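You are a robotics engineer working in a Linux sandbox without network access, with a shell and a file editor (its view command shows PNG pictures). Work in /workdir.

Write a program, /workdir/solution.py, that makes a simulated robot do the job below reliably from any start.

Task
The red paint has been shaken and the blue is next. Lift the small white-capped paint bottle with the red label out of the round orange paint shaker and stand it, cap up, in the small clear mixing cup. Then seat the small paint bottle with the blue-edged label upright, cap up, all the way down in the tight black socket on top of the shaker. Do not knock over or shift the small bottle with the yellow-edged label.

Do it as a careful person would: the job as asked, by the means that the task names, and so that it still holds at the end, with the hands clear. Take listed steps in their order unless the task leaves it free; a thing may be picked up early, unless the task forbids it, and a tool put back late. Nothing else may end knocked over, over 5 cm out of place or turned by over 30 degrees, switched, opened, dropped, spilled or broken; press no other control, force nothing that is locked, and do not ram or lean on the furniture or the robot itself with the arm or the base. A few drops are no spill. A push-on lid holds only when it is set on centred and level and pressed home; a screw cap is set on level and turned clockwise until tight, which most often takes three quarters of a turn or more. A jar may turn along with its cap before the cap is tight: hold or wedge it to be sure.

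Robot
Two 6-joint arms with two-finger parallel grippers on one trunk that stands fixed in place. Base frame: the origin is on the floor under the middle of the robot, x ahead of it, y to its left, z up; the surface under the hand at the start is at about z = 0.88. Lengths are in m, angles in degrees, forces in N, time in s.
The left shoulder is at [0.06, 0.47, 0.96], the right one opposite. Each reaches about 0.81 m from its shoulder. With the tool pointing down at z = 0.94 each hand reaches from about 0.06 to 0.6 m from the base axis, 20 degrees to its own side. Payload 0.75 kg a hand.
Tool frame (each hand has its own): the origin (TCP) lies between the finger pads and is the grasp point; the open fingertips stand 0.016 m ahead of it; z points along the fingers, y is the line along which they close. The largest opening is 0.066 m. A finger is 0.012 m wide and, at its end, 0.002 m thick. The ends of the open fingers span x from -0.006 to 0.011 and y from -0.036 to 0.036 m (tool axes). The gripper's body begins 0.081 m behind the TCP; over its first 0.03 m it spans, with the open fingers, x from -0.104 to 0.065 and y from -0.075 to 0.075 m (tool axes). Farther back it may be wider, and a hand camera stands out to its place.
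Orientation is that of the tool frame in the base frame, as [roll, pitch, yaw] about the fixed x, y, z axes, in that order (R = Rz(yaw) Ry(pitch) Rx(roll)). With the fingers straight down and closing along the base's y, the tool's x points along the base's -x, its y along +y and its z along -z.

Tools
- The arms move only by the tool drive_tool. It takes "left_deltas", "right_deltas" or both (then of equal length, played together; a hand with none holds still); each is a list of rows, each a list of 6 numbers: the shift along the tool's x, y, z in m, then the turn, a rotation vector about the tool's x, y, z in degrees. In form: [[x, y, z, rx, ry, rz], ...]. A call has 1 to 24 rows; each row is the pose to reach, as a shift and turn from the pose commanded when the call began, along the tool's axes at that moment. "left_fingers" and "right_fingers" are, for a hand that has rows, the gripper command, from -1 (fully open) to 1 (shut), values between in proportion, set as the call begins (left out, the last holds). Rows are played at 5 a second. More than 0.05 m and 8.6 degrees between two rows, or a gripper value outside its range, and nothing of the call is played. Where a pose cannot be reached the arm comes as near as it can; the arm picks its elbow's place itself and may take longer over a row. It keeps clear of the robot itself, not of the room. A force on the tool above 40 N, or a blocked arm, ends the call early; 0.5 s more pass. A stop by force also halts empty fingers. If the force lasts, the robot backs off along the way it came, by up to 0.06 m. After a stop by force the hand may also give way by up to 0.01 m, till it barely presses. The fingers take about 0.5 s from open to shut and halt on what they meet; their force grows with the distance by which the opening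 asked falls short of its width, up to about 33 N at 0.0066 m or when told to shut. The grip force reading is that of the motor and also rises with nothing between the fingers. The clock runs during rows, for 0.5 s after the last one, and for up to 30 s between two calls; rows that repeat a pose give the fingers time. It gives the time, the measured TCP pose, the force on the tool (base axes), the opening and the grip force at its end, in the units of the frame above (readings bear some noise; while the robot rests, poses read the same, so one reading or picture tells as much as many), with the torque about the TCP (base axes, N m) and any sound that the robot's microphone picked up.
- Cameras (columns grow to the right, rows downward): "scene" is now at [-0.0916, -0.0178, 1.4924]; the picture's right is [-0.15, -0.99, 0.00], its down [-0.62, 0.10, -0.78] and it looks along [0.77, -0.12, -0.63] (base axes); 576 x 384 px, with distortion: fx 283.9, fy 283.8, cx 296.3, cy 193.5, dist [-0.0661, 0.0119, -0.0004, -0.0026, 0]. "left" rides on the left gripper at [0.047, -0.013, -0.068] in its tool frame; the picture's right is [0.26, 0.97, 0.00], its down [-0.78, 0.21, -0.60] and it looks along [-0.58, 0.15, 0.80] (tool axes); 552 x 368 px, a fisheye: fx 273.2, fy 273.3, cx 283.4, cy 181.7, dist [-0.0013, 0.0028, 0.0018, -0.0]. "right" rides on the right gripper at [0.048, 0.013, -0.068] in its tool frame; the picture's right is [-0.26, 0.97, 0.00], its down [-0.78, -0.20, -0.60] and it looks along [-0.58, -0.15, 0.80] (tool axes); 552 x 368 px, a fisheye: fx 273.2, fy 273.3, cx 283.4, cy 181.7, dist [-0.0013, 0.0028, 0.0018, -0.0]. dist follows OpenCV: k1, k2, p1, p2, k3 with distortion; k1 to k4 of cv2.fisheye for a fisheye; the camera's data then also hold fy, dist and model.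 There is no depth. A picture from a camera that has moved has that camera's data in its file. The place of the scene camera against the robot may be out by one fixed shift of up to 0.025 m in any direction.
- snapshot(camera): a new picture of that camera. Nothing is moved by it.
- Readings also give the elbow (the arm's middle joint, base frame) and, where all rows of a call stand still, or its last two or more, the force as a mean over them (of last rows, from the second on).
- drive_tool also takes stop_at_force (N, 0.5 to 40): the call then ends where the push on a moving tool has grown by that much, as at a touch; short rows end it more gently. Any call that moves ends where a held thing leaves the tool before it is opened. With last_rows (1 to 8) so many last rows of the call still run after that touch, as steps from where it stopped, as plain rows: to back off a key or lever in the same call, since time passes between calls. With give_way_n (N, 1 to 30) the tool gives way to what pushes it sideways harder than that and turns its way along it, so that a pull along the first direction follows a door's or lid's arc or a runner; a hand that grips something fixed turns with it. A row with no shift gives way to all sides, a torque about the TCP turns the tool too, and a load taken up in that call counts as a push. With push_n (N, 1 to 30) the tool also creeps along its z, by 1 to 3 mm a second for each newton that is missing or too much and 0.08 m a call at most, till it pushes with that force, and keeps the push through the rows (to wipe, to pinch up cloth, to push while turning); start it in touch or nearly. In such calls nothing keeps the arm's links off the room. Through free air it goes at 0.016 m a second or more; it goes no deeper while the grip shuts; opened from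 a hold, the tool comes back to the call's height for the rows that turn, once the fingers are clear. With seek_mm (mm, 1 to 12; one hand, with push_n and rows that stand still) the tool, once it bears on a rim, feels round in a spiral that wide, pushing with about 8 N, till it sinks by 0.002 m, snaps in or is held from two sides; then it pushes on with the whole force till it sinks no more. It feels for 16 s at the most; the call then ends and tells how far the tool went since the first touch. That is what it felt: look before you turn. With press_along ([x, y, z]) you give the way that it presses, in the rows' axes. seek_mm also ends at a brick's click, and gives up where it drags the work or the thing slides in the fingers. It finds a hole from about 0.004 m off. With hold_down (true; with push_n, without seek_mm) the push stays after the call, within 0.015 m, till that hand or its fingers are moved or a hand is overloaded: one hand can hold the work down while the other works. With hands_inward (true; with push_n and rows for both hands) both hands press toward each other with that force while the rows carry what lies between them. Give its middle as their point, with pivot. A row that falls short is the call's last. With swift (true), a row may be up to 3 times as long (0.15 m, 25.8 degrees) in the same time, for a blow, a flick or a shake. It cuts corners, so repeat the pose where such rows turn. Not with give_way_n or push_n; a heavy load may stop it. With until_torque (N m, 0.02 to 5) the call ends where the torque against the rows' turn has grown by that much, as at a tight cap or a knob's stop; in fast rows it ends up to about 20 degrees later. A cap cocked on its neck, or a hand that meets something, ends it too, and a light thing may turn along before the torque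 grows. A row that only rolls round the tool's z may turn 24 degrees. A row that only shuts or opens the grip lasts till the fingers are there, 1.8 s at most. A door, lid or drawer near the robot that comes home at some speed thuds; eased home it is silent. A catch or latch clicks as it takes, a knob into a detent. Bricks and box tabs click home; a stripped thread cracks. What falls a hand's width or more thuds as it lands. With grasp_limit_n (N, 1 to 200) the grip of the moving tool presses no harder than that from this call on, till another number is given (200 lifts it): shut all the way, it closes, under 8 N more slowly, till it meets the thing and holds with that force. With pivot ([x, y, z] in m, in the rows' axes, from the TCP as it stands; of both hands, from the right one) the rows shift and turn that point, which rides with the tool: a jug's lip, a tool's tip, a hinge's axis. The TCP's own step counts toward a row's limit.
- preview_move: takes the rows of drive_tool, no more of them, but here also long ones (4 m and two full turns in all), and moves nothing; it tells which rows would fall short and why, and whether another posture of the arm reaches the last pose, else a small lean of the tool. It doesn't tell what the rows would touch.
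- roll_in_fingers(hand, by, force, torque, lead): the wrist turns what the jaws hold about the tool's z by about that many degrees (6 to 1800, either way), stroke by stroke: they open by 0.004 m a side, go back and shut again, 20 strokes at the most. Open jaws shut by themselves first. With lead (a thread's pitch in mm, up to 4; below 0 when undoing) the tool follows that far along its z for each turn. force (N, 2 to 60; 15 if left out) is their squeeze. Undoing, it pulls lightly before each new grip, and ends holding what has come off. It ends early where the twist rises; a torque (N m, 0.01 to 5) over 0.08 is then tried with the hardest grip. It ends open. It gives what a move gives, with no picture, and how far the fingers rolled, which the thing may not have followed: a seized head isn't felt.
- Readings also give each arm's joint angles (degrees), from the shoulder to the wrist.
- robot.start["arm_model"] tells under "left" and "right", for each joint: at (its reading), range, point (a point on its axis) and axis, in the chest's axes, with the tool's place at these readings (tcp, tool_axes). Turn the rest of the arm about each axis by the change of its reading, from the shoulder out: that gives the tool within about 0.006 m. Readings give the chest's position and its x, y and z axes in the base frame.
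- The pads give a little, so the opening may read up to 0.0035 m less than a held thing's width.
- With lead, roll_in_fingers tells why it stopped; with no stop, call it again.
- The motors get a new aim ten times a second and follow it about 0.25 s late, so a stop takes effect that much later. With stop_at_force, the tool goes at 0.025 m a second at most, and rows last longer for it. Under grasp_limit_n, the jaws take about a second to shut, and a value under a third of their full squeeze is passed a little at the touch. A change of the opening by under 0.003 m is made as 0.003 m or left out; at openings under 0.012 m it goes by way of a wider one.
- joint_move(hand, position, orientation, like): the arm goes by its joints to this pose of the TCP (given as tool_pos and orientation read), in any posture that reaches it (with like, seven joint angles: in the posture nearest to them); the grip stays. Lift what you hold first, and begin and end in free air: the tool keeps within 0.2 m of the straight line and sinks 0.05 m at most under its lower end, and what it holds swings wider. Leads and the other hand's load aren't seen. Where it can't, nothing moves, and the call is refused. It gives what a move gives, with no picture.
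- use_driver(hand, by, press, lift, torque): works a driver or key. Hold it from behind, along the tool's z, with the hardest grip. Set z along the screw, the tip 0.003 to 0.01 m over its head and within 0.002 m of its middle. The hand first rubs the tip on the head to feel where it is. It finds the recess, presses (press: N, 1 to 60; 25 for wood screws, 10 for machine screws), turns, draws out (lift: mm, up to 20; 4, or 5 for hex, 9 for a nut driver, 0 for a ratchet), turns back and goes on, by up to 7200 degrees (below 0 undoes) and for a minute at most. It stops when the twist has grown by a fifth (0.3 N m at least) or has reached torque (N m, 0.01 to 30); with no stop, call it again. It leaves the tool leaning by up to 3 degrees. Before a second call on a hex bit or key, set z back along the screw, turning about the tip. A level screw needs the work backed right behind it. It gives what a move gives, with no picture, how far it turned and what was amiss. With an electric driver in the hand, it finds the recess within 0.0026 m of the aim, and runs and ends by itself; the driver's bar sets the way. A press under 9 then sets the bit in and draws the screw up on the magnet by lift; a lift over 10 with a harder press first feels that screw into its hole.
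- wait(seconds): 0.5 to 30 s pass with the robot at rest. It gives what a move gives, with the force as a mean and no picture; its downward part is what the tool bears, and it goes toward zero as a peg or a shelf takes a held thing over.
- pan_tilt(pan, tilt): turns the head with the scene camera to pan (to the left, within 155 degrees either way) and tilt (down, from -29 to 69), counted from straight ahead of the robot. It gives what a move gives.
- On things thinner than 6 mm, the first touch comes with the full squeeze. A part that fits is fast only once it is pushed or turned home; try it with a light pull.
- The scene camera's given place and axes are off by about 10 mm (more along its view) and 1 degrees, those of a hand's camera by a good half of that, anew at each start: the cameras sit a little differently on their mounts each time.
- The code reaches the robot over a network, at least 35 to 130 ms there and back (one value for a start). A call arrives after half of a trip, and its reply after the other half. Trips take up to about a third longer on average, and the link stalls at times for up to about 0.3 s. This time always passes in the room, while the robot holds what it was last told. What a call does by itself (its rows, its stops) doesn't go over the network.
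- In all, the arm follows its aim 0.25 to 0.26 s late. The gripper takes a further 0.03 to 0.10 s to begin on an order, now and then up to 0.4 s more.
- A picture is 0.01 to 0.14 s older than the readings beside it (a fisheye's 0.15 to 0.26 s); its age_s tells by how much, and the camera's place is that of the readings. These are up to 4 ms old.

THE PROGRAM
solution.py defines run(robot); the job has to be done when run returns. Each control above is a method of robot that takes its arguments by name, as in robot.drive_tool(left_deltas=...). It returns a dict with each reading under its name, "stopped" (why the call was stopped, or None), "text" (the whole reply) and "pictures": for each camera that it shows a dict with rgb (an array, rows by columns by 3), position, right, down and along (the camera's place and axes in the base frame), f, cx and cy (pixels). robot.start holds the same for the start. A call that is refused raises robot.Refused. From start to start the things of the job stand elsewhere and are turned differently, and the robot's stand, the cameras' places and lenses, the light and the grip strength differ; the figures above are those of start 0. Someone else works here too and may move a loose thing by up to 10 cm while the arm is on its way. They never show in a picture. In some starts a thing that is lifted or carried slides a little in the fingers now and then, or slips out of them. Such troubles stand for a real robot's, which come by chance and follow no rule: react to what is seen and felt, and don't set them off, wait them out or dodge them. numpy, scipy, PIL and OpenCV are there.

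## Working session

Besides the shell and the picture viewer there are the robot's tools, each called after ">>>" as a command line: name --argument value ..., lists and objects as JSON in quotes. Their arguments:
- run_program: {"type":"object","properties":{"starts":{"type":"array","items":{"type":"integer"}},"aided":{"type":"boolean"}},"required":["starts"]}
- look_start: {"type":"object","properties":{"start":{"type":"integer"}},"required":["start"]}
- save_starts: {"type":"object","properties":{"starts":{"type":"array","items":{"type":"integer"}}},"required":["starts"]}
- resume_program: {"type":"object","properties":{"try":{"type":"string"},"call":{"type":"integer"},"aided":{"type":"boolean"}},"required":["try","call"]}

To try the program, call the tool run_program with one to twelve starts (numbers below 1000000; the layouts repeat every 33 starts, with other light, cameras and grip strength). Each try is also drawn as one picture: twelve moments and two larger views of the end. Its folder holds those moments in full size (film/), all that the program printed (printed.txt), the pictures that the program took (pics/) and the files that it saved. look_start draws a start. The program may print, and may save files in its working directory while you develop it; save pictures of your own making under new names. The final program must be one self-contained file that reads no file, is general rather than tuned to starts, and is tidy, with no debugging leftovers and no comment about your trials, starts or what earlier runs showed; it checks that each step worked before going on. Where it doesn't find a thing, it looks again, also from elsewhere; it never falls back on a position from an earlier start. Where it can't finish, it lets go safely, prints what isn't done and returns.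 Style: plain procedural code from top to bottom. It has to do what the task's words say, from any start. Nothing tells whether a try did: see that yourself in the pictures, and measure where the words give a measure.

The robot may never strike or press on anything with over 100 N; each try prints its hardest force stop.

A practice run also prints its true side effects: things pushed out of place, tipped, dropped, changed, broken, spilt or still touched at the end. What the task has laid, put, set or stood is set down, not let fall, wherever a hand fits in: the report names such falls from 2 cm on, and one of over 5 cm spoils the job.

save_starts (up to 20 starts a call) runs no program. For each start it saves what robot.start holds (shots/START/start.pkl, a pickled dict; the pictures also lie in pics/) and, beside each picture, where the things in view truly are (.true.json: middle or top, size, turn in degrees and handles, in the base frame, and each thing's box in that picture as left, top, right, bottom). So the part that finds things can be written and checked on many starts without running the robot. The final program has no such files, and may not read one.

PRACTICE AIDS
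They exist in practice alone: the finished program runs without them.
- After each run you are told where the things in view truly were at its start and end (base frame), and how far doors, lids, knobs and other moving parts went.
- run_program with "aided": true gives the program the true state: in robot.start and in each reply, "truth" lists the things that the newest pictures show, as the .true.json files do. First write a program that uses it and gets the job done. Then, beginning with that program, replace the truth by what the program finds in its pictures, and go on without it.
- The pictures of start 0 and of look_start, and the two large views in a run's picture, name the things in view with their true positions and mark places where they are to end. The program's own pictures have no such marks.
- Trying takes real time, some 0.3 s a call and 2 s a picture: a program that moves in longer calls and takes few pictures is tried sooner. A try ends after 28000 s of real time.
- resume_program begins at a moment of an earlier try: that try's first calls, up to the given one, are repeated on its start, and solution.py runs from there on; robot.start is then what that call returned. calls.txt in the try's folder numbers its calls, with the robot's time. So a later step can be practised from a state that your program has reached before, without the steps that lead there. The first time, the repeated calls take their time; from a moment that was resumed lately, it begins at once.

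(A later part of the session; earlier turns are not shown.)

>>> run_program --starts '[354,355,356,357,358,359,360,361,362,364]'

```text
start 354: the program ran to its end; ended at 278 s after 180 calls; force stops 0; side effects: none; picture: runs/029_start354/film.png
truly, at the start (base frame, m): paint bottle middle [0.53, -0.05, 0.988], turned 90.0 degrees; funnel cup top [0.394, 0.163, 0.884], turned -90.0 degrees; paint bottle middle [0.415, -0.05, 0.917], turned -90.0 degrees; vortex cup top [0.53, -0.05, 0.951], turned -90.0 degrees; paint bottle middle [0.415, -0.11, 0.917], turned -90.0 degrees; red paint can nozzle middle [0.5, 0.105, 1.07], slid to -0.0 (shut 0.0, open 0.003); paint bottle cap middle [0.415, -0.11, 0.946], turned -90.0 degrees; primer can nozzle middle [0.5, 0.19, 1.07], slid to -0.0 (shut 0.0, open 0.003); paint bottle cap middle [0.415, -0.05, 0.946], turned -90.0 degrees; mixing cup middle [0.394, 0.163, 0.905], turned -90.0 degrees; red paint can middle [0.5, 0.105, 0.97], turned -90.0 degrees; primer can middle [0.5, 0.19, 0.97], turned -90.0 degrees; paint bottle cap middle [0.53, -0.05, 1.017], turned 90.0 degrees; spray booth power switch middle [0.463, 0.305, 1.242], turned to -9.0 degrees (shut -9.0, open 9.0); soap mould pattern middle [0.44, -0.2, 0.891], turned -90.0 degrees; paint shaker cup middle [0.53, -0.05, 0.952], slid to -0.0 (shut 0.0, open 0.004)
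truly, at the end (base frame, m): paint bottle middle [0.395, 0.163, 0.921], turned 112.0 degrees; funnel cup top [0.394, 0.163, 0.884], turned -90.0 degrees; paint bottle middle [0.53, -0.05, 0.988], turned -129.0 degrees; vortex cup top [0.53, -0.05, 0.951], turned -90.0 degrees; paint bottle middle [0.415, -0.11, 0.917], turned -90.0 degrees; spray booth power switch middle [0.463, 0.305, 1.242], turned to -9.0 degrees (shut -9.0, open 9.0); vacuum former power switch middle [0.481, -0.33, 0.93], turned to -9.0 degrees (shut -9.0, open 9.0); vacuum former vacuum switch middle [0.481, -0.51, 0.93], turned to -9.0 degrees (shut -9.0, open 9.0); paint bottle cap middle [0.395, 0.163, 0.95], turned 112.0 degrees; primer can nozzle middle [0.5, 0.19, 1.07], slid to -0.0 (shut 0.0, open 0.003); mixing cup middle [0.394, 0.163, 0.905], turned -90.0 degrees; vacuum former frame middle [0.575, -0.42, 0.999], slid to -0.0 (shut 0.0, open 0.195); soap mould pattern middle [0.44, -0.2, 0.891], turned -90.0 degrees; primer can middle [0.5, 0.19, 0.97], turned -90.0 degrees; paint bottle cap middle [0.415, -0.11, 0.946], turned -90.0 degrees; vacuum former clamp ring middle [0.602, -0.448, 1.006], turned to -0.0 degrees (shut 0.0, open 92.0)
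truly, parts that move: red paint can nozzle slides from 0 (shut) to 3 (open) mm: -0 at the start, -0 to -0 on the way, -0 at the end; primer can nozzle slides from 0 (shut) to 3 (open) mm: -0 at the start, -0 to -0 on the way, -0 at the end; spray booth power switch turns from -9 (shut) to 9 (open) degrees: -9 at the start, -9 to -9 on the way, -9 at the end; paint shaker cup slides from 0 (shut) to 4 (open) mm: -0 at the start, -0 to 1.4 on the way, -0 at the end; vacuum former power switch turns from -9 (shut) to 9 (open) degrees: -9 at the start, -9 to -9 on the way, -9 at the end; vacuum former vacuum switch turns from -9 (shut) to 9 (open) degrees: -9 at the start, -9 to -9 on the way, -9 at the end; vacuum former frame slides from 0 (shut) to 195 (open) mm: -0 at the start, -0 to -0 on the way, -0 at the end; vacuum former clamp ring turns from 0 (shut) to 92 (open) degrees: -0 at the start, -0 to -0 on the way, -0 at the end

start 355: the program ran to its end; ended at 289 s after 191 calls; force stops 0; side effects: none; picture: runs/029_start355/film.png
truly, at the start (base frame, m): paint bottle middle [0.53, -0.05, 0.988], turned 90.0 degrees; funnel cup top [0.402, 0.166, 0.884], turned -8.0 degrees; paint bottle middle [0.415, -0.05, 0.917], turned -90.0 degrees; vortex cup top [0.53, -0.05, 0.951], turned -90.0 degrees; paint bottle middle [0.415, -0.11, 0.917], turned -90.0 degrees; paint bottle cap middle [0.415, -0.11, 0.946], turned -90.0 degrees; red paint can nozzle middle [0.5, 0.105, 1.07], slid to -0.0 (shut 0.0, open 0.003); paint bottle cap middle [0.415, -0.05, 0.946], turned -90.0 degrees; primer can nozzle middle [0.5, 0.19, 1.07], slid to -0.0 (shut 0.0, open 0.003); mixing cup middle [0.402, 0.166, 0.905], turned -8.0 degrees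; paint bottle cap middle [0.53, -0.05, 1.017], turned 90.0 degrees; soap mould pattern middle [0.44, -0.2, 0.891], turned -90.0 degrees; red paint can middle [0.5, 0.105, 0.97], turned -90.0 degrees; primer can middle [0.5, 0.19, 0.97], turned -90.0 degrees; spray booth power switch middle [0.463, 0.305, 1.242], turned to -9.0 degrees (shut -9.0, open 9.0); paint shaker cup middle [0.53, -0.05, 0.952], slid to -0.0 (shut 0.0, open 0.004)
truly, at the end (base frame, m): paint bottle middle [0.405, 0.163, 0.921], turned 102.0 degrees; funnel cup top [0.402, 0.166, 0.884], turned -8.0 degrees; paint bottle middle [0.53, -0.05, 0.988], turned -53.0 degrees; vortex cup top [0.53, -0.05, 0.951], turned -90.0 degrees; paint bottle middle [0.415, -0.11, 0.917], turned -90.0 degrees; spray booth power switch middle [0.463, 0.305, 1.242], turned to -9.0 degrees (shut -9.0, open 9.0); vacuum former power switch middle [0.481, -0.33, 0.93], turned to -9.0 degrees (shut -9.0, open 9.0); paint bottle cap middle [0.405, 0.163, 0.95], turned 102.0 degrees; vacuum former vacuum switch middle [0.481, -0.51, 0.93], turned to -9.0 degrees (shut -9.0, open 9.0); primer can nozzle middle [0.5, 0.19, 1.07], slid to -0.0 (shut 0.0, open 0.003); mixing cup middle [0.402, 0.166, 0.905], turned -8.0 degrees; vacuum former frame middle [0.575, -0.42, 0.999], slid to -0.0 (shut 0.0, open 0.195); primer can middle [0.5, 0.19, 0.97], turned -90.0 degrees; soap mould pattern middle [0.44, -0.2, 0.891], turned -90.0 degrees; paint bottle cap middle [0.415, -0.11, 0.946], turned -90.0 degrees; red paint can nozzle middle [0.5, 0.105, 1.07], slid to -0.0 (shut 0.0, open 0.003)
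truly, parts that move: red paint can nozzle slides from 0 (shut) to 3 (open) mm: -0 at the start, -0 to -0 on the way, -0 at the end; primer can nozzle slides from 0 (shut) to 3 (open) mm: -0 at the start, -0 to -0 on the way, -0 at the end; spray booth power switch turns from -9 (shut) to 9 (open) degrees: -9 at the start, -9 to -9 on the way, -9 at the end; paint shaker cup slides from 0 (shut) to 4 (open) mm: -0 at the start, -0 to 0.9 on the way, -0 at the end; vacuum former power switch turns from -9 (shut) to 9 (open) degrees: -9 at the start, -9 to -9 on the way, -9 at the end; vacuum former vacuum switch turns from -9 (shut) to 9 (open) degrees: -9 at the start, -9 to -9 on the way, -9 at the end; vacuum former frame slides from 0 (shut) to 195 (open) mm: -0 at the start, -0 to -0 on the way, -0 at the end; vacuum former clamp ring turns from 0 (shut) to 92 (open) degrees: -0 at the start, -0 to -0 on the way, -0 at the end

start 356: the program ran to its end; ended at 180 s after 129 calls; force stops 0; side effects: none; picture: runs/029_start356/film.png
truly, at the start (base frame, m): paint bottle middle [0.53, -0.1, 0.988], turned 90.0 degrees; funnel cup top [0.389, 0.052, 0.884], turned 87.0 degrees; paint bottle middle [0.415, -0.1, 0.917], turned -90.0 degrees; vortex cup top [0.53, -0.1, 0.951], turned -90.0 degrees; paint bottle middle [0.415, -0.16, 0.917], turned -90.0 degrees; paint bottle cap middle [0.415, -0.16, 0.946], turned -90.0 degrees; paint bottle cap middle [0.415, -0.1, 0.946], turned -90.0 degrees; spray booth power switch middle [0.463, 0.255, 1.242], turned to -9.0 degrees (shut -9.0, open 9.0); paint bottle cap middle [0.53, -0.1, 1.017], turned 90.0 degrees; desk sign blank middle [0.59, 0.45, 0.954], turned -90.0 degrees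; soap mould pattern middle [0.44, -0.25, 0.891], turned -90.0 degrees; paint shaker cup middle [0.53, -0.1, 0.952], slid to -0.0 (shut 0.0, open 0.004); spray booth turntable middle [0.59, 0.45, 0.891], turned to 0.0 degrees (shut 0.0, open 360.0); red paint can nozzle middle [0.5, 0.055, 1.07], slid to -0.0 (shut 0.0, open 0.003); paint shaker middle [0.53, -0.1, 0.911], turned -90.0 degrees; vacuum former power switch middle [0.481, -0.38, 0.93], turned to -9.0 degrees (shut -9.0, open 9.0)
truly, at the end (base frame, m): paint bottle middle [0.391, 0.054, 0.921], turned 110.0 degrees; funnel cup top [0.389, 0.052, 0.884], turned 87.0 degrees; paint bottle middle [0.53, -0.1, 0.988], turned -128.0 degrees; vortex cup top [0.53, -0.1, 0.951], turned -90.0 degrees; paint bottle middle [0.415, -0.16, 0.917], turned -90.0 degrees; spray booth power switch middle [0.463, 0.255, 1.242], turned to -9.0 degrees (shut -9.0, open 9.0); vacuum former power switch middle [0.481, -0.38, 0.93], turned to -9.0 degrees (shut -9.0, open 9.0); vacuum former vacuum switch middle [0.481, -0.56, 0.93], turned to -9.0 degrees (shut -9.0, open 9.0); soap mould pattern middle [0.44, -0.25, 0.891], turned -90.0 degrees; paint bottle cap middle [0.415, -0.16, 0.946], turned -90.0 degrees; vacuum former frame middle [0.575, -0.47, 0.999], slid to -0.0 (shut 0.0, open 0.195); primer can nozzle middle [0.5, 0.14, 1.07], slid to -0.0 (shut 0.0, open 0.003); vacuum former clamp ring middle [0.602, -0.498, 1.006], turned to -0.0 degrees (shut 0.0, open 92.0); vacuum former middle [0.62, -0.47, 1.085], turned -90.0 degrees; styrene sheet middle [0.62, -0.47, 1.29], turned -90.0 degrees; styrene sheet middle [0.62, -0.47, 1.291], turned -87.0 degrees
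truly, parts that move: spray booth power switch turns from -9 (shut) to 9 (open) degrees: -9 at the start, -9 to -9 on the way, -9 at the end; paint shaker cup slides from 0 (shut) to 4 (open) mm: -0 at the start, -0 to 1.1 on the way, -0 at the end; spray booth turntable turns from 0 (shut) to 360 (open) degrees: 0 at the start, 0 to 0 on the way, 0 at the end; red paint can nozzle slides from 0 (shut) to 3 (open) mm: -0 at the start, -0 to -0 on the way, -0 at the end; vacuum former power switch turns from -9 (shut) to 9 (open) degrees: -9 at the start, -9 to -9 on the way, -9 at the end; primer can nozzle slides from 0 (shut) to 3 (open) mm: -0 at the start, -0 to -0 on the way, -0 at the end; vacuum former vacuum switch turns from -9 (shut) to 9 (open) degrees: -9 at the start, -9 to -9 on the way, -9 at the end; vacuum former frame slides from 0 (shut) to 195 (open) mm: -0 at the start, -0 to -0 on the way, -0 at the end

start 357: the program ran to its end; ended at 181 s after 132 calls; force stops 0; side effects: none; picture: runs/029_start357/film.png
truly, at the start (base frame, m): paint bottle middle [0.48, -0.05, 0.988], turned 90.0 degrees; funnel cup top [0.366, 0.088, 0.884], turned 82.0 degrees; paint bottle middle [0.365, -0.05, 0.917], turned -90.0 degrees; vortex cup top [0.48, -0.05, 0.951], turned -90.0 degrees; paint bottle middle [0.365, -0.11, 0.917], turned -90.0 degrees; red paint can nozzle middle [0.45, 0.105, 1.07], slid to -0.0 (shut 0.0, open 0.003); primer can nozzle middle [0.45, 0.19, 1.07], slid to -0.0 (shut 0.0, open 0.003); paint bottle cap middle [0.365, -0.11, 0.946], turned -90.0 degrees; paint bottle cap middle [0.365, -0.05, 0.946], turned -90.0 degrees; red paint can middle [0.45, 0.105, 0.97], turned -90.0 degrees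; paint bottle cap middle [0.48, -0.05, 1.017], turned 90.0 degrees; mixing cup middle [0.366, 0.088, 0.905], turned 82.0 degrees; primer can middle [0.45, 0.19, 0.97], turned -90.0 degrees; soap mould pattern middle [0.39, -0.2, 0.891], turned -90.0 degrees; vacuum former power switch middle [0.431, -0.33, 0.93], turned to -9.0 degrees (shut -9.0, open 9.0); paint shaker cup middle [0.48, -0.05, 0.952], slid to -0.0 (shut 0.0, open 0.004)
truly, at the end (base frame, m): paint bottle middle [0.367, 0.09, 0.921], turned 106.0 degrees; funnel cup top [0.366, 0.088, 0.884], turned 82.0 degrees; paint bottle middle [0.48, -0.05, 0.988], turned -119.0 degrees; vortex cup top [0.48, -0.05, 0.951], turned -90.0 degrees; paint bottle middle [0.365, -0.11, 0.917], turned -90.0 degrees; spray booth power switch middle [0.413, 0.305, 1.242], turned to -9.0 degrees (shut -9.0, open 9.0); vacuum former power switch middle [0.431, -0.33, 0.93], turned to -9.0 degrees (shut -9.0, open 9.0); vacuum former vacuum switch middle [0.431, -0.51, 0.93], turned to -9.0 degrees (shut -9.0, open 9.0); primer can nozzle middle [0.45, 0.19, 1.07], slid to -0.0 (shut 0.0, open 0.003); vacuum former frame middle [0.525, -0.42, 0.999], slid to -0.0 (shut 0.0, open 0.195); vacuum former clamp ring middle [0.552, -0.448, 1.006], turned to -0.0 degrees (shut 0.0, open 92.0); vacuum former middle [0.57, -0.42, 1.085], turned -90.0 degrees; primer can middle [0.45, 0.19, 0.97], turned -90.0 degrees; soap mould pattern middle [0.39, -0.2, 0.891], turned -90.0 degrees; styrene sheet middle [0.57, -0.42, 1.29], turned -90.0 degrees; styrene sheet middle [0.57, -0.42, 1.291], turned -87.0 degrees
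truly, parts that move: red paint can nozzle slides from 0 (shut) to 3 (open) mm: -0 at the start, -0 to -0 on the way, -0 at the end; primer can nozzle slides from 0 (shut) to 3 (open) mm: -0 at the start, -0 to -0 on the way, -0 at the end; vacuum former power switch turns from -9 (shut) to 9 (open) degrees: -9 at the start, -9 to -9 on the way, -9 at the end; paint shaker cup slides from 0 (shut) to 4 (open) mm: -0 at the start, -0 to 1.1 on the way, -0 at the end; vacuum former vacuum switch turns from -9 (shut) to 9 (open) degrees: -9 at the start, -9 to -9 on the way, -9 at the end; vacuum former frame slides from 0 (shut) to 195 (open) mm: -0 at the start, -0 to -0 on the way, -0 at the end; vacuum former clamp ring turns from 0 (shut) to 92 (open) degrees: -0 at the start, -0 to -0 on the way, -0 at the end; spray booth power switch turns from -9 (shut) to 9 (open) degrees: -9 at the start, -9 to -9 on the way, -9 at the end

start 358: the program ran to its end; ended at 173 s after 124 calls; force stops 0; side effects: none; picture: runs/029_start358/film.png
truly, at the start (base frame, m): paint bottle middle [0.53, -0.15, 0.988], turned 90.0 degrees; funnel cup top [0.399, 0.02, 0.884], turned -159.0 degrees; paint bottle middle [0.415, -0.15, 0.917], turned -90.0 degrees; vortex cup top [0.53, -0.15, 0.951], turned -90.0 degrees; paint bottle middle [0.415, -0.21, 0.917], turned -90.0 degrees; primer can nozzle middle [0.5, 0.09, 1.07], slid to -0.0 (shut 0.0, open 0.003); red paint can nozzle middle [0.5, 0.005, 1.07], slid to -0.0 (shut 0.0, open 0.003); paint bottle cap middle [0.415, -0.21, 0.946], turned -90.0 degrees; paint bottle cap middle [0.415, -0.15, 0.946], turned -90.0 degrees; spray booth power switch middle [0.463, 0.205, 1.242], turned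 to -9.0 degrees (shut -9.0, open 9.0); mixing cup middle [0.399, 0.02, 0.905], turned -159.0 degrees; primer can middle [0.5, 0.09, 0.97], turned -90.0 degrees; red paint can middle [0.5, 0.005, 0.97], turned -90.0 degrees; paint bottle cap middle [0.53, -0.15, 1.017], turned 90.0 degrees; soap mould pattern middle [0.44, -0.3, 0.891], turned -90.0 degrees; paint shaker cup middle [0.53, -0.15, 0.952], slid to -0.0 (shut 0.0, open 0.004)
truly, at the end (base frame, m): paint bottle middle [0.399, 0.02, 0.921], turned 111.0 degrees; funnel cup top [0.399, 0.02, 0.884], turned -159.0 degrees; paint bottle middle [0.53, -0.15, 0.988], turned -128.0 degrees; vortex cup top [0.53, -0.15, 0.951], turned -90.0 degrees; paint bottle middle [0.415, -0.21, 0.917], turned -90.0 degrees; spray booth power switch middle [0.463, 0.205, 1.242], turned to -9.0 degrees (shut -9.0, open 9.0); vacuum former power switch middle [0.481, -0.43, 0.93], turned to -9.0 degrees (shut -9.0, open 9.0); paint bottle cap middle [0.415, -0.21, 0.946], turned -90.0 degrees; soap mould pattern middle [0.44, -0.3, 0.891], turned -90.0 degrees; vacuum former vacuum switch middle [0.481, -0.61, 0.93], turned to -9.0 degrees (shut -9.0, open 9.0); vacuum former frame middle [0.575, -0.52, 0.999], slid to -0.0 (shut 0.0, open 0.195); desk sign blank middle [0.59, 0.4, 0.954], turned -90.0 degrees; paint bottle cap middle [0.53, -0.15, 1.017], turned -128.0 degrees; vacuum former clamp ring middle [0.602, -0.548, 1.006], turned to -0.0 degrees (shut 0.0, open 92.0); vacuum former middle [0.62, -0.52, 1.085], turned -90.0 degrees; primer can nozzle middle [0.5, 0.09, 1.07], slid to -0.0 (shut 0.0, open 0.003)
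truly, parts that move: primer can nozzle slides from 0 (shut) to 3 (open) mm: -0 at the start, -0 to -0 on the way, -0 at the end; red paint can nozzle slides from 0 (shut) to 3 (open) mm: -0 at the start, -0 to -0 on the way, -0 at the end; spray booth power switch turns from -9 (shut) to 9 (open) degrees: -9 at the start, -9 to -9 on the way, -9 at the end; paint shaker cup slides from 0 (shut) to 4 (open) mm: -0 at the start, -0 to -0 on the way, -0 at the end; vacuum former power switch turns from -9 (shut) to 9 (open) degrees: -9 at the start, -9 to -9 on the way, -9 at the end; vacuum former vacuum switch turns from -9 (shut) to 9 (open) degrees: -9 at the start, -9 to -9 on the way, -9 at the end; vacuum former frame slides from 0 (shut) to 195 (open) mm: -0 at the start, -0 to -0 on the way, -0 at the end; paint shaker drive slides from -3 (shut) to 3 (open) mm: -0 at the start, -0 to -0 on the way, -0 at the end

start 359: the program ran to its end; ended at 169 s after 124 calls; force stops 0; side effects: none; picture: runs/029_start359/film.png
truly, at the start (base frame, m): paint bottle middle [0.53, -0.1, 0.988], turned 90.0 degrees; funnel cup top [0.413, -0.031, 0.884], turned -58.0 degrees; paint bottle middle [0.415, -0.1, 0.917], turned -90.0 degrees; vortex cup top [0.53, -0.1, 0.951], turned -90.0 degrees; paint bottle middle [0.415, -0.16, 0.917], turned -90.0 degrees; paint bottle cap middle [0.415, -0.16, 0.946], turned -90.0 degrees; paint bottle cap middle [0.415, -0.1, 0.946], turned -90.0 degrees; paint bottle cap middle [0.53, -0.1, 1.017], turned 90.0 degrees; soap mould pattern middle [0.44, -0.25, 0.891], turned -90.0 degrees; red paint can nozzle middle [0.5, 0.055, 1.07], slid to -0.0 (shut 0.0, open 0.003); paint shaker cup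 middle [0.53, -0.1, 0.952], slid to -0.0 (shut 0.0, open 0.004); mixing cup middle [0.413, -0.031, 0.905], turned -58.0 degrees; paint shaker middle [0.53, -0.1, 0.911], turned -90.0 degrees; vacuum former power switch middle [0.481, -0.38, 0.93], turned to -9.0 degrees (shut -9.0, open 9.0); red paint can middle [0.5, 0.055, 0.97], turned -90.0 degrees; desk sign blank middle [0.59, 0.45, 0.954], turned -90.0 degrees
truly, at the end (base frame, m): paint bottle middle [0.415, -0.027, 0.921], turned 123.0 degrees; funnel cup top [0.413, -0.031, 0.884], turned -58.0 degrees; paint bottle middle [0.53, -0.1, 0.988], turned -128.0 degrees; vortex cup top [0.53, -0.1, 0.951], turned -90.0 degrees; paint bottle middle [0.415, -0.16, 0.917], turned -90.0 degrees; spray booth power switch middle [0.463, 0.255, 1.242], turned to -9.0 degrees (shut -9.0, open 9.0); vacuum former power switch middle [0.481, -0.38, 0.93], turned to -9.0 degrees (shut -9.0, open 9.0); vacuum former vacuum switch middle [0.481, -0.56, 0.93], turned to -9.0 degrees (shut -9.0, open 9.0); paint bottle cap middle [0.415, -0.16, 0.946], turned -90.0 degrees; soap mould pattern middle [0.44, -0.25, 0.891], turned -90.0 degrees; vacuum former frame middle [0.575, -0.47, 0.999], slid to -0.0 (shut 0.0, open 0.195); primer can nozzle middle [0.5, 0.14, 1.07], slid to -0.0 (shut 0.0, open 0.003); vacuum former clamp ring middle [0.602, -0.498, 1.006], turned to -0.0 degrees (shut 0.0, open 92.0); vacuum former middle [0.62, -0.47, 1.085], turned -90.0 degrees; desk sign blank middle [0.59, 0.45, 0.954], turned -90.0 degrees; styrene sheet middle [0.62, -0.47, 1.29], turned -90.0 degrees
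truly, parts that move: red paint can nozzle slides from 0 (shut) to 3 (open) mm: -0 at the start, -0 to -0 on the way, -0 at the end; paint shaker cup slides from 0 (shut) to 4 (open) mm: -0 at the start, -0 to 0.3 on the way, -0 at the end; vacuum former power switch turns from -9 (shut) to 9 (open) degrees: -9 at the start, -9 to -9 on the way, -9 at the end; spray booth turntable turns from 0 (shut) to 360 (open) degrees: 0 at the start, 0 to 0 on the way, 0 at the end; primer can nozzle slides from 0 (shut) to 3 (open) mm: -0 at the start, -0 to -0 on the way, -0 at the end; vacuum former vacuum switch turns from -9 (shut) to 9 (open) degrees: -9 at the start, -9 to -9 on the way, -9 at the end; vacuum former frame slides from 0 (shut) to 195 (open) mm: -0 at the start, -0 to -0 on the way, -0 at the end; vacuum former clamp ring turns from 0 (shut) to 92 (open) degrees: -0 at the start, -0 to -0 on the way, -0 at the end

start 360: the program ran to its end; ended at 289 s after 166 calls; force stops 0; side effects: none; picture: runs/029_start360/film.png
truly, at the start (base frame, m): paint bottle middle [0.58, -0.05, 0.988], turned 90.0 degrees; funnel cup top [0.45, 0.09, 0.884], turned -114.0 degrees; paint bottle middle [0.465, -0.05, 0.917], turned -90.0 degrees; vortex cup top [0.58, -0.05, 0.951], turned -90.0 degrees; paint bottle middle [0.465, -0.11, 0.917], turned -90.0 degrees; paint bottle cap middle [0.465, -0.11, 0.946], turned -90.0 degrees; red paint can nozzle middle [0.55, 0.105, 1.07], slid to -0.0 (shut 0.0, open 0.003); paint bottle cap middle [0.465, -0.05, 0.946], turned -90.0 degrees; mixing cup middle [0.45, 0.09, 0.905], turned -114.0 degrees; primer can nozzle middle [0.55, 0.19, 1.07], slid to -0.0 (shut 0.0, open 0.003); red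 paint can middle [0.55, 0.105, 0.97], turned -90.0 degrees; soap mould pattern middle [0.49, -0.2, 0.891], turned -90.0 degrees; paint bottle cap middle [0.58, -0.05, 1.017], turned 90.0 degrees; spray booth power switch middle [0.513, 0.305, 1.242], turned to -9.0 degrees (shut -9.0, open 9.0); primer can middle [0.55, 0.19, 0.97], turned -90.0 degrees; vacuum former power switch middle [0.531, -0.33, 0.93], turned to -9.0 degrees (shut -9.0, open 9.0)
truly, at the end (base frame, m): paint bottle middle [0.58, -0.05, 0.988], turned 90.0 degrees; funnel cup top [0.45, 0.09, 0.884], turned -114.0 degrees; paint bottle middle [0.465, -0.05, 0.917], turned -90.0 degrees; vortex cup top [0.58, -0.05, 0.951], turned -90.0 degrees; paint bottle middle [0.465, -0.11, 0.917], turned -90.0 degrees; spray booth power switch middle [0.513, 0.305, 1.242], turned to -9.0 degrees (shut -9.0, open 9.0); vacuum former power switch middle [0.531, -0.33, 0.93], turned to -9.0 degrees (shut -9.0, open 9.0); vacuum former vacuum switch middle [0.531, -0.51, 0.93], turned to -9.0 degrees (shut -9.0, open 9.0); primer can nozzle middle [0.55, 0.19, 1.07], slid to -0.0 (shut 0.0, open 0.003); soap mould pattern middle [0.49, -0.2, 0.891], turned -90.0 degrees; paint bottle cap middle [0.465, -0.11, 0.946], turned -90.0 degrees; vacuum former frame middle [0.625, -0.42, 0.999], slid to -0.0 (shut 0.0, open 0.195)
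truly, parts that move: red paint can nozzle slides from 0 (shut) to 3 (open) mm: -0 at the start, -0 to -0 on the way, -0 at the end; primer can nozzle slides from 0 (shut) to 3 (open) mm: -0 at the start, -0 to -0 on the way, -0 at the end; spray booth power switch turns from -9 (shut) to 9 (open) degrees: -9 at the start, -9 to -9 on the way, -9 at the end; vacuum former power switch turns from -9 (shut) to 9 (open) degrees: -9 at the start, -9 to -9 on the way, -9 at the end; paint shaker cup slides from 0 (shut) to 4 (open) mm: -0 at the start, -0 to -0 on the way, -0 at the end; vacuum former vacuum switch turns from -9 (shut) to 9 (open) degrees: -9 at the start, -9 to -9 on the way, -9 at the end; vacuum former frame slides from 0 (shut) to 195 (open) mm: -0 at the start, -0 to -0 on the way, -0 at the end; vacuum former clamp ring turns from 0 (shut) to 92 (open) degrees: -0 at the start, -0 to -0 on the way, -0 at the end
Setback: the cup is nowhere to be seen
Setback: the cup is nowhere to be seen
Setback: the cup is nowhere to be seen
Setback: the cup is nowhere to be seen
Setback: the cup is nowhere to be seen
Not done: the red bottle is not in the cup.
Not done: the blue bottle is not in the shaker.

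start 361: the program ran to its end; ended at 168 s after 124 calls; force stops 0; side effects: none; picture: runs/029_start361/film.png
truly, at the start (base frame, m): paint bottle middle [0.53, -0.1, 0.988], turned 90.0 degrees; funnel cup top [0.397, 0.05, 0.884], turned -136.0 degrees; paint bottle middle [0.415, -0.1, 0.917], turned -90.0 degrees; vortex cup top [0.53, -0.1, 0.951], turned -90.0 degrees; paint bottle middle [0.415, -0.16, 0.917], turned -90.0 degrees; paint bottle cap middle [0.415, -0.16, 0.946], turned -90.0 degrees; red paint can nozzle middle [0.5, 0.055, 1.07], slid to -0.0 (shut 0.0, open 0.003); paint bottle cap middle [0.415, -0.1, 0.946], turned -90.0 degrees; primer can nozzle middle [0.5, 0.14, 1.07], slid to -0.0 (shut 0.0, open 0.003); mixing cup middle [0.397, 0.05, 0.905], turned -136.0 degrees; paint bottle cap middle [0.53, -0.1, 1.017], turned 90.0 degrees; red paint can middle [0.5, 0.055, 0.97], turned -90.0 degrees; primer can middle [0.5, 0.14, 0.97], turned -90.0 degrees; soap mould pattern middle [0.44, -0.25, 0.891], turned -90.0 degrees; paint shaker cup middle [0.53, -0.1, 0.952], slid to -0.0 (shut 0.0, open 0.004); vacuum former power switch middle [0.481, -0.38, 0.93], turned to -9.0 degrees (shut -9.0, open 9.0)
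truly, at the end (base frame, m): paint bottle middle [0.4, 0.051, 0.921], turned 109.0 degrees; funnel cup top [0.397, 0.05, 0.884], turned -136.0 degrees; paint bottle middle [0.53, -0.099, 0.988], turned -129.0 degrees; vortex cup top [0.53, -0.1, 0.951], turned -90.0 degrees; paint bottle middle [0.415, -0.16, 0.917], turned -90.0 degrees; spray booth power switch middle [0.462, 0.255, 1.242], turned to -9.0 degrees (shut -9.0, open 9.0); vacuum former power switch middle [0.481, -0.38, 0.93], turned to -9.0 degrees (shut -9.0, open 9.0); vacuum former vacuum switch middle [0.481, -0.56, 0.93], turned to -9.0 degrees (shut -9.0, open 9.0); soap mould pattern middle [0.44, -0.25, 0.891], turned -90.0 degrees; paint bottle cap middle [0.415, -0.16, 0.946], turned -90.0 degrees; vacuum former frame middle [0.575, -0.47, 0.999], slid to -0.0 (shut 0.0, open 0.195); primer can nozzle middle [0.5, 0.14, 1.07], slid to -0.0 (shut 0.0, open 0.003); vacuum former clamp ring middle [0.602, -0.498, 1.006], turned to -0.0 degrees (shut 0.0, open 92.0); vacuum former middle [0.62, -0.47, 1.085], turned -90.0 degrees; styrene sheet middle [0.62, -0.47, 1.29], turned -90.0 degrees; styrene sheet middle [0.62, -0.47, 1.291], turned -87.0 degrees
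truly, parts that move: red paint can nozzle slides from 0 (shut) to 3 (open) mm: -0 at the start, -0 to -0 on the way, -0 at the end; primer can nozzle slides from 0 (shut) to 3 (open) mm: -0 at the start, -0 to -0 on the way, -0 at the end; paint shaker cup slides from 0 (shut) to 4 (open) mm: -0 at the start, -0 to 0.4 on the way, -0 at the end; vacuum former power switch turns from -9 (shut) to 9 (open) degrees: -9 at the start, -9 to -9 on the way, -9 at the end; vacuum former vacuum switch turns from -9 (shut) to 9 (open) degrees: -9 at the start, -9 to -9 on the way, -9 at the end; vacuum former frame slides from 0 (shut) to 195 (open) mm: -0 at the start, -0 to -0 on the way, -0 at the end; vacuum former clamp ring turns from 0 (shut) to 92 (open) degrees: -0 at the start, -0 to -0 on the way, -0 at the end; spray booth power switch turns from -9 (shut) to 9 (open) degrees: -9 at the start, -9 to -9 on the way, -9 at the end

start 362: the program ran to its end; ended at 174 s after 131 calls; force stops 0; side effects: none; picture: runs/029_start362/film.png
truly, at the start (base frame, m): paint bottle middle [0.48, -0.1, 0.988], turned 90.0 degrees; funnel cup top [0.356, -0.028, 0.884], turned 163.0 degrees; paint bottle middle [0.365, -0.1, 0.917], turned -90.0 degrees; vortex cup top [0.48, -0.1, 0.951], turned -90.0 degrees; paint bottle middle [0.365, -0.16, 0.917], turned -90.0 degrees; red paint can nozzle middle [0.45, 0.055, 1.07], slid to -0.0 (shut 0.0, open 0.003); primer can nozzle middle [0.45, 0.14, 1.07], slid to -0.0 (shut 0.0, open 0.003); paint bottle cap middle [0.365, -0.16, 0.946], turned -90.0 degrees; paint bottle cap middle [0.365, -0.1, 0.946], turned -90.0 degrees; paint bottle cap middle [0.48, -0.1, 1.017], turned 90.0 degrees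; red paint can middle [0.45, 0.055, 0.97], turned -90.0 degrees; primer can middle [0.45, 0.14, 0.97], turned -90.0 degrees; mixing cup middle [0.356, -0.028, 0.905], turned 163.0 degrees; spray booth power switch middle [0.412, 0.255, 1.242], turned to -9.0 degrees (shut -9.0, open 9.0); paint shaker cup middle [0.48, -0.1, 0.952], slid to -0.0 (shut 0.0, open 0.004); soap mould pattern middle [0.39, -0.25, 0.891], turned -90.0 degrees
truly, at the end (base frame, m): paint bottle middle [0.359, -0.026, 0.921], turned 105.0 degrees; funnel cup top [0.356, -0.028, 0.884], turned 163.0 degrees; paint bottle middle [0.48, -0.099, 0.988], turned -120.0 degrees; vortex cup top [0.48, -0.1, 0.951], turned -90.0 degrees; paint bottle middle [0.365, -0.16, 0.917], turned -90.0 degrees; spray booth power switch middle [0.412, 0.255, 1.242], turned to -9.0 degrees (shut -9.0, open 9.0); vacuum former power switch middle [0.431, -0.38, 0.93], turned to -9.0 degrees (shut -9.0, open 9.0); vacuum former vacuum switch middle [0.431, -0.56, 0.93], turned to -9.0 degrees (shut -9.0, open 9.0); vacuum former frame middle [0.525, -0.47, 0.999], slid to -0.0 (shut 0.0, open 0.195); soap mould pattern middle [0.39, -0.25, 0.891], turned -90.0 degrees; paint bottle cap middle [0.365, -0.16, 0.946], turned -90.0 degrees; primer can nozzle middle [0.45, 0.14, 1.07], slid to -0.0 (shut 0.0, open 0.003); vacuum former clamp ring middle [0.552, -0.498, 1.006], turned to -0.0 degrees (shut 0.0, open 92.0); vacuum former middle [0.57, -0.47, 1.085], turned -90.0 degrees; styrene sheet middle [0.57, -0.47, 1.29], turned -90.0 degrees; styrene sheet middle [0.57, -0.47, 1.291], turned -87.0 degrees
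truly, parts that move: red paint can nozzle slides from 0 (shut) to 3 (open) mm: -0 at the start, -0 to -0 on the way, -0 at the end; primer can nozzle slides from 0 (shut) to 3 (open) mm: -0 at the start, -0 to -0 on the way, -0 at the end; spray booth power switch turns from -9 (shut) to 9 (open) degrees: -9 at the start, -9 to -9 on the way, -9 at the end; paint shaker cup slides from 0 (shut) to 4 (open) mm: -0 at the start, -0 to 1.1 on the way, -0 at the end; vacuum former power switch turns from -9 (shut) to 9 (open) degrees: -9 at the start, -9 to -9 on the way, -9 at the end; vacuum former vacuum switch turns from -9 (shut) to 9 (open) degrees: -9 at the start, -9 to -9 on the way, -9 at the end; vacuum former frame slides from 0 (shut) to 195 (open) mm: -0 at the start, -0 to -0 on the way, -0 at the end; vacuum former clamp ring turns from 0 (shut) to 92 (open) degrees: -0 at the start, -0 to -0 on the way, -0 at the end

start 364: the program ran to its end; ended at 275 s after 186 calls; force stops 0; side effects: none; picture: runs/029_start364/film.png
truly, at the start (base frame, m): paint bottle middle [0.53, -0.1, 0.988], turned 90.0 degrees; funnel cup top [0.393, 0.156, 0.884], turned -86.0 degrees; paint bottle middle [0.415, -0.1, 0.917], turned -90.0 degrees; vortex cup top [0.53, -0.1, 0.951], turned -90.0 degrees; paint bottle middle [0.415, -0.16, 0.917], turned -90.0 degrees; paint bottle cap middle [0.415, -0.16, 0.946], turned -90.0 degrees; paint bottle cap middle [0.415, -0.1, 0.946], turned -90.0 degrees; spray booth power switch middle [0.463, 0.255, 1.242], turned to -9.0 degrees (shut -9.0, open 9.0); paint bottle cap middle [0.53, -0.1, 1.017], turned 90.0 degrees; soap mould pattern middle [0.44, -0.25, 0.891], turned -90.0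 degrees; paint shaker cup middle [0.53, -0.1, 0.952], slid to -0.0 (shut 0.0, open 0.004); vacuum former power switch middle [0.481, -0.38, 0.93], turned to -9.0 degrees (shut -9.0, open 9.0); red paint can nozzle middle [0.5, 0.055, 1.07], slid to -0.0 (shut 0.0, open 0.003); paint shaker middle [0.53, -0.1, 0.911], turned -90.0 degrees; desk sign blank middle [0.59, 0.45, 0.954], turned -90.0 degrees; red paint can middle [0.5, 0.055, 0.97], turned -90.0 degrees
truly, at the end (base frame, m): paint bottle middle [0.395, 0.153, 0.921], turned 98.0 degrees; funnel cup top [0.393, 0.156, 0.884], turned -86.0 degrees; paint bottle middle [0.53, -0.1, 0.988], turned -128.0 degrees; vortex cup top [0.53, -0.1, 0.951], turned -90.0 degrees; paint bottle middle [0.415, -0.16, 0.917], turned -90.0 degrees; spray booth power switch middle [0.463, 0.255, 1.242], turned to -9.0 degrees (shut -9.0, open 9.0); vacuum former power switch middle [0.481, -0.38, 0.93], turned to -9.0 degrees (shut -9.0, open 9.0); paint bottle cap middle [0.395, 0.153, 0.95], turned 98.0 degrees; vacuum former vacuum switch middle [0.481, -0.56, 0.93], turned to -9.0 degrees (shut -9.0, open 9.0); soap mould pattern middle [0.44, -0.25, 0.891], turned -90.0 degrees; paint bottle cap middle [0.415, -0.16, 0.946], turned -90.0 degrees; mixing cup middle [0.393, 0.156, 0.905], turned -86.0 degrees; vacuum former frame middle [0.575, -0.47, 0.999], slid to -0.0 (shut 0.0, open 0.195); primer can nozzle middle [0.5, 0.14, 1.07], slid to -0.0 (shut 0.0, open 0.003); vacuum former clamp ring middle [0.602, -0.498, 1.006], turned to -0.0 degrees (shut 0.0, open 92.0); vacuum former middle [0.62, -0.47, 1.085], turned -90.0 degrees
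truly, parts that move: spray booth power switch turns from -9 (shut) to 9 (open) degrees: -9 at the start, -9 to -9 on the way, -9 at the end; paint shaker cup slides from 0 (shut) to 4 (open) mm: -0 at the start, -0 to 0.5 on the way, -0 at the end; vacuum former power switch turns from -9 (shut) to 9 (open) degrees: -9 at the start, -9 to -9 on the way, -9 at the end; red paint can nozzle slides from 0 (shut) to 3 (open) mm: -0 at the start, -0 to -0 on the way, -0 at the end; primer can nozzle slides from 0 (shut) to 3 (open) mm: -0 at the start, -0 to -0 on the way, -0 at the end; spray booth turntable turns from 0 (shut) to 360 (open) degrees: 0 at the start, 0 to 0 on the way, 0 at the end; vacuum former vacuum switch turns from -9 (shut) to 9 (open) degrees: -9 at the start, -9 to -9 on the way, -9 at the end; vacuum former frame slides from 0 (shut) to 195 (open) mm: -0 at the start, -0 to -0 on the way, -0 at the end
```

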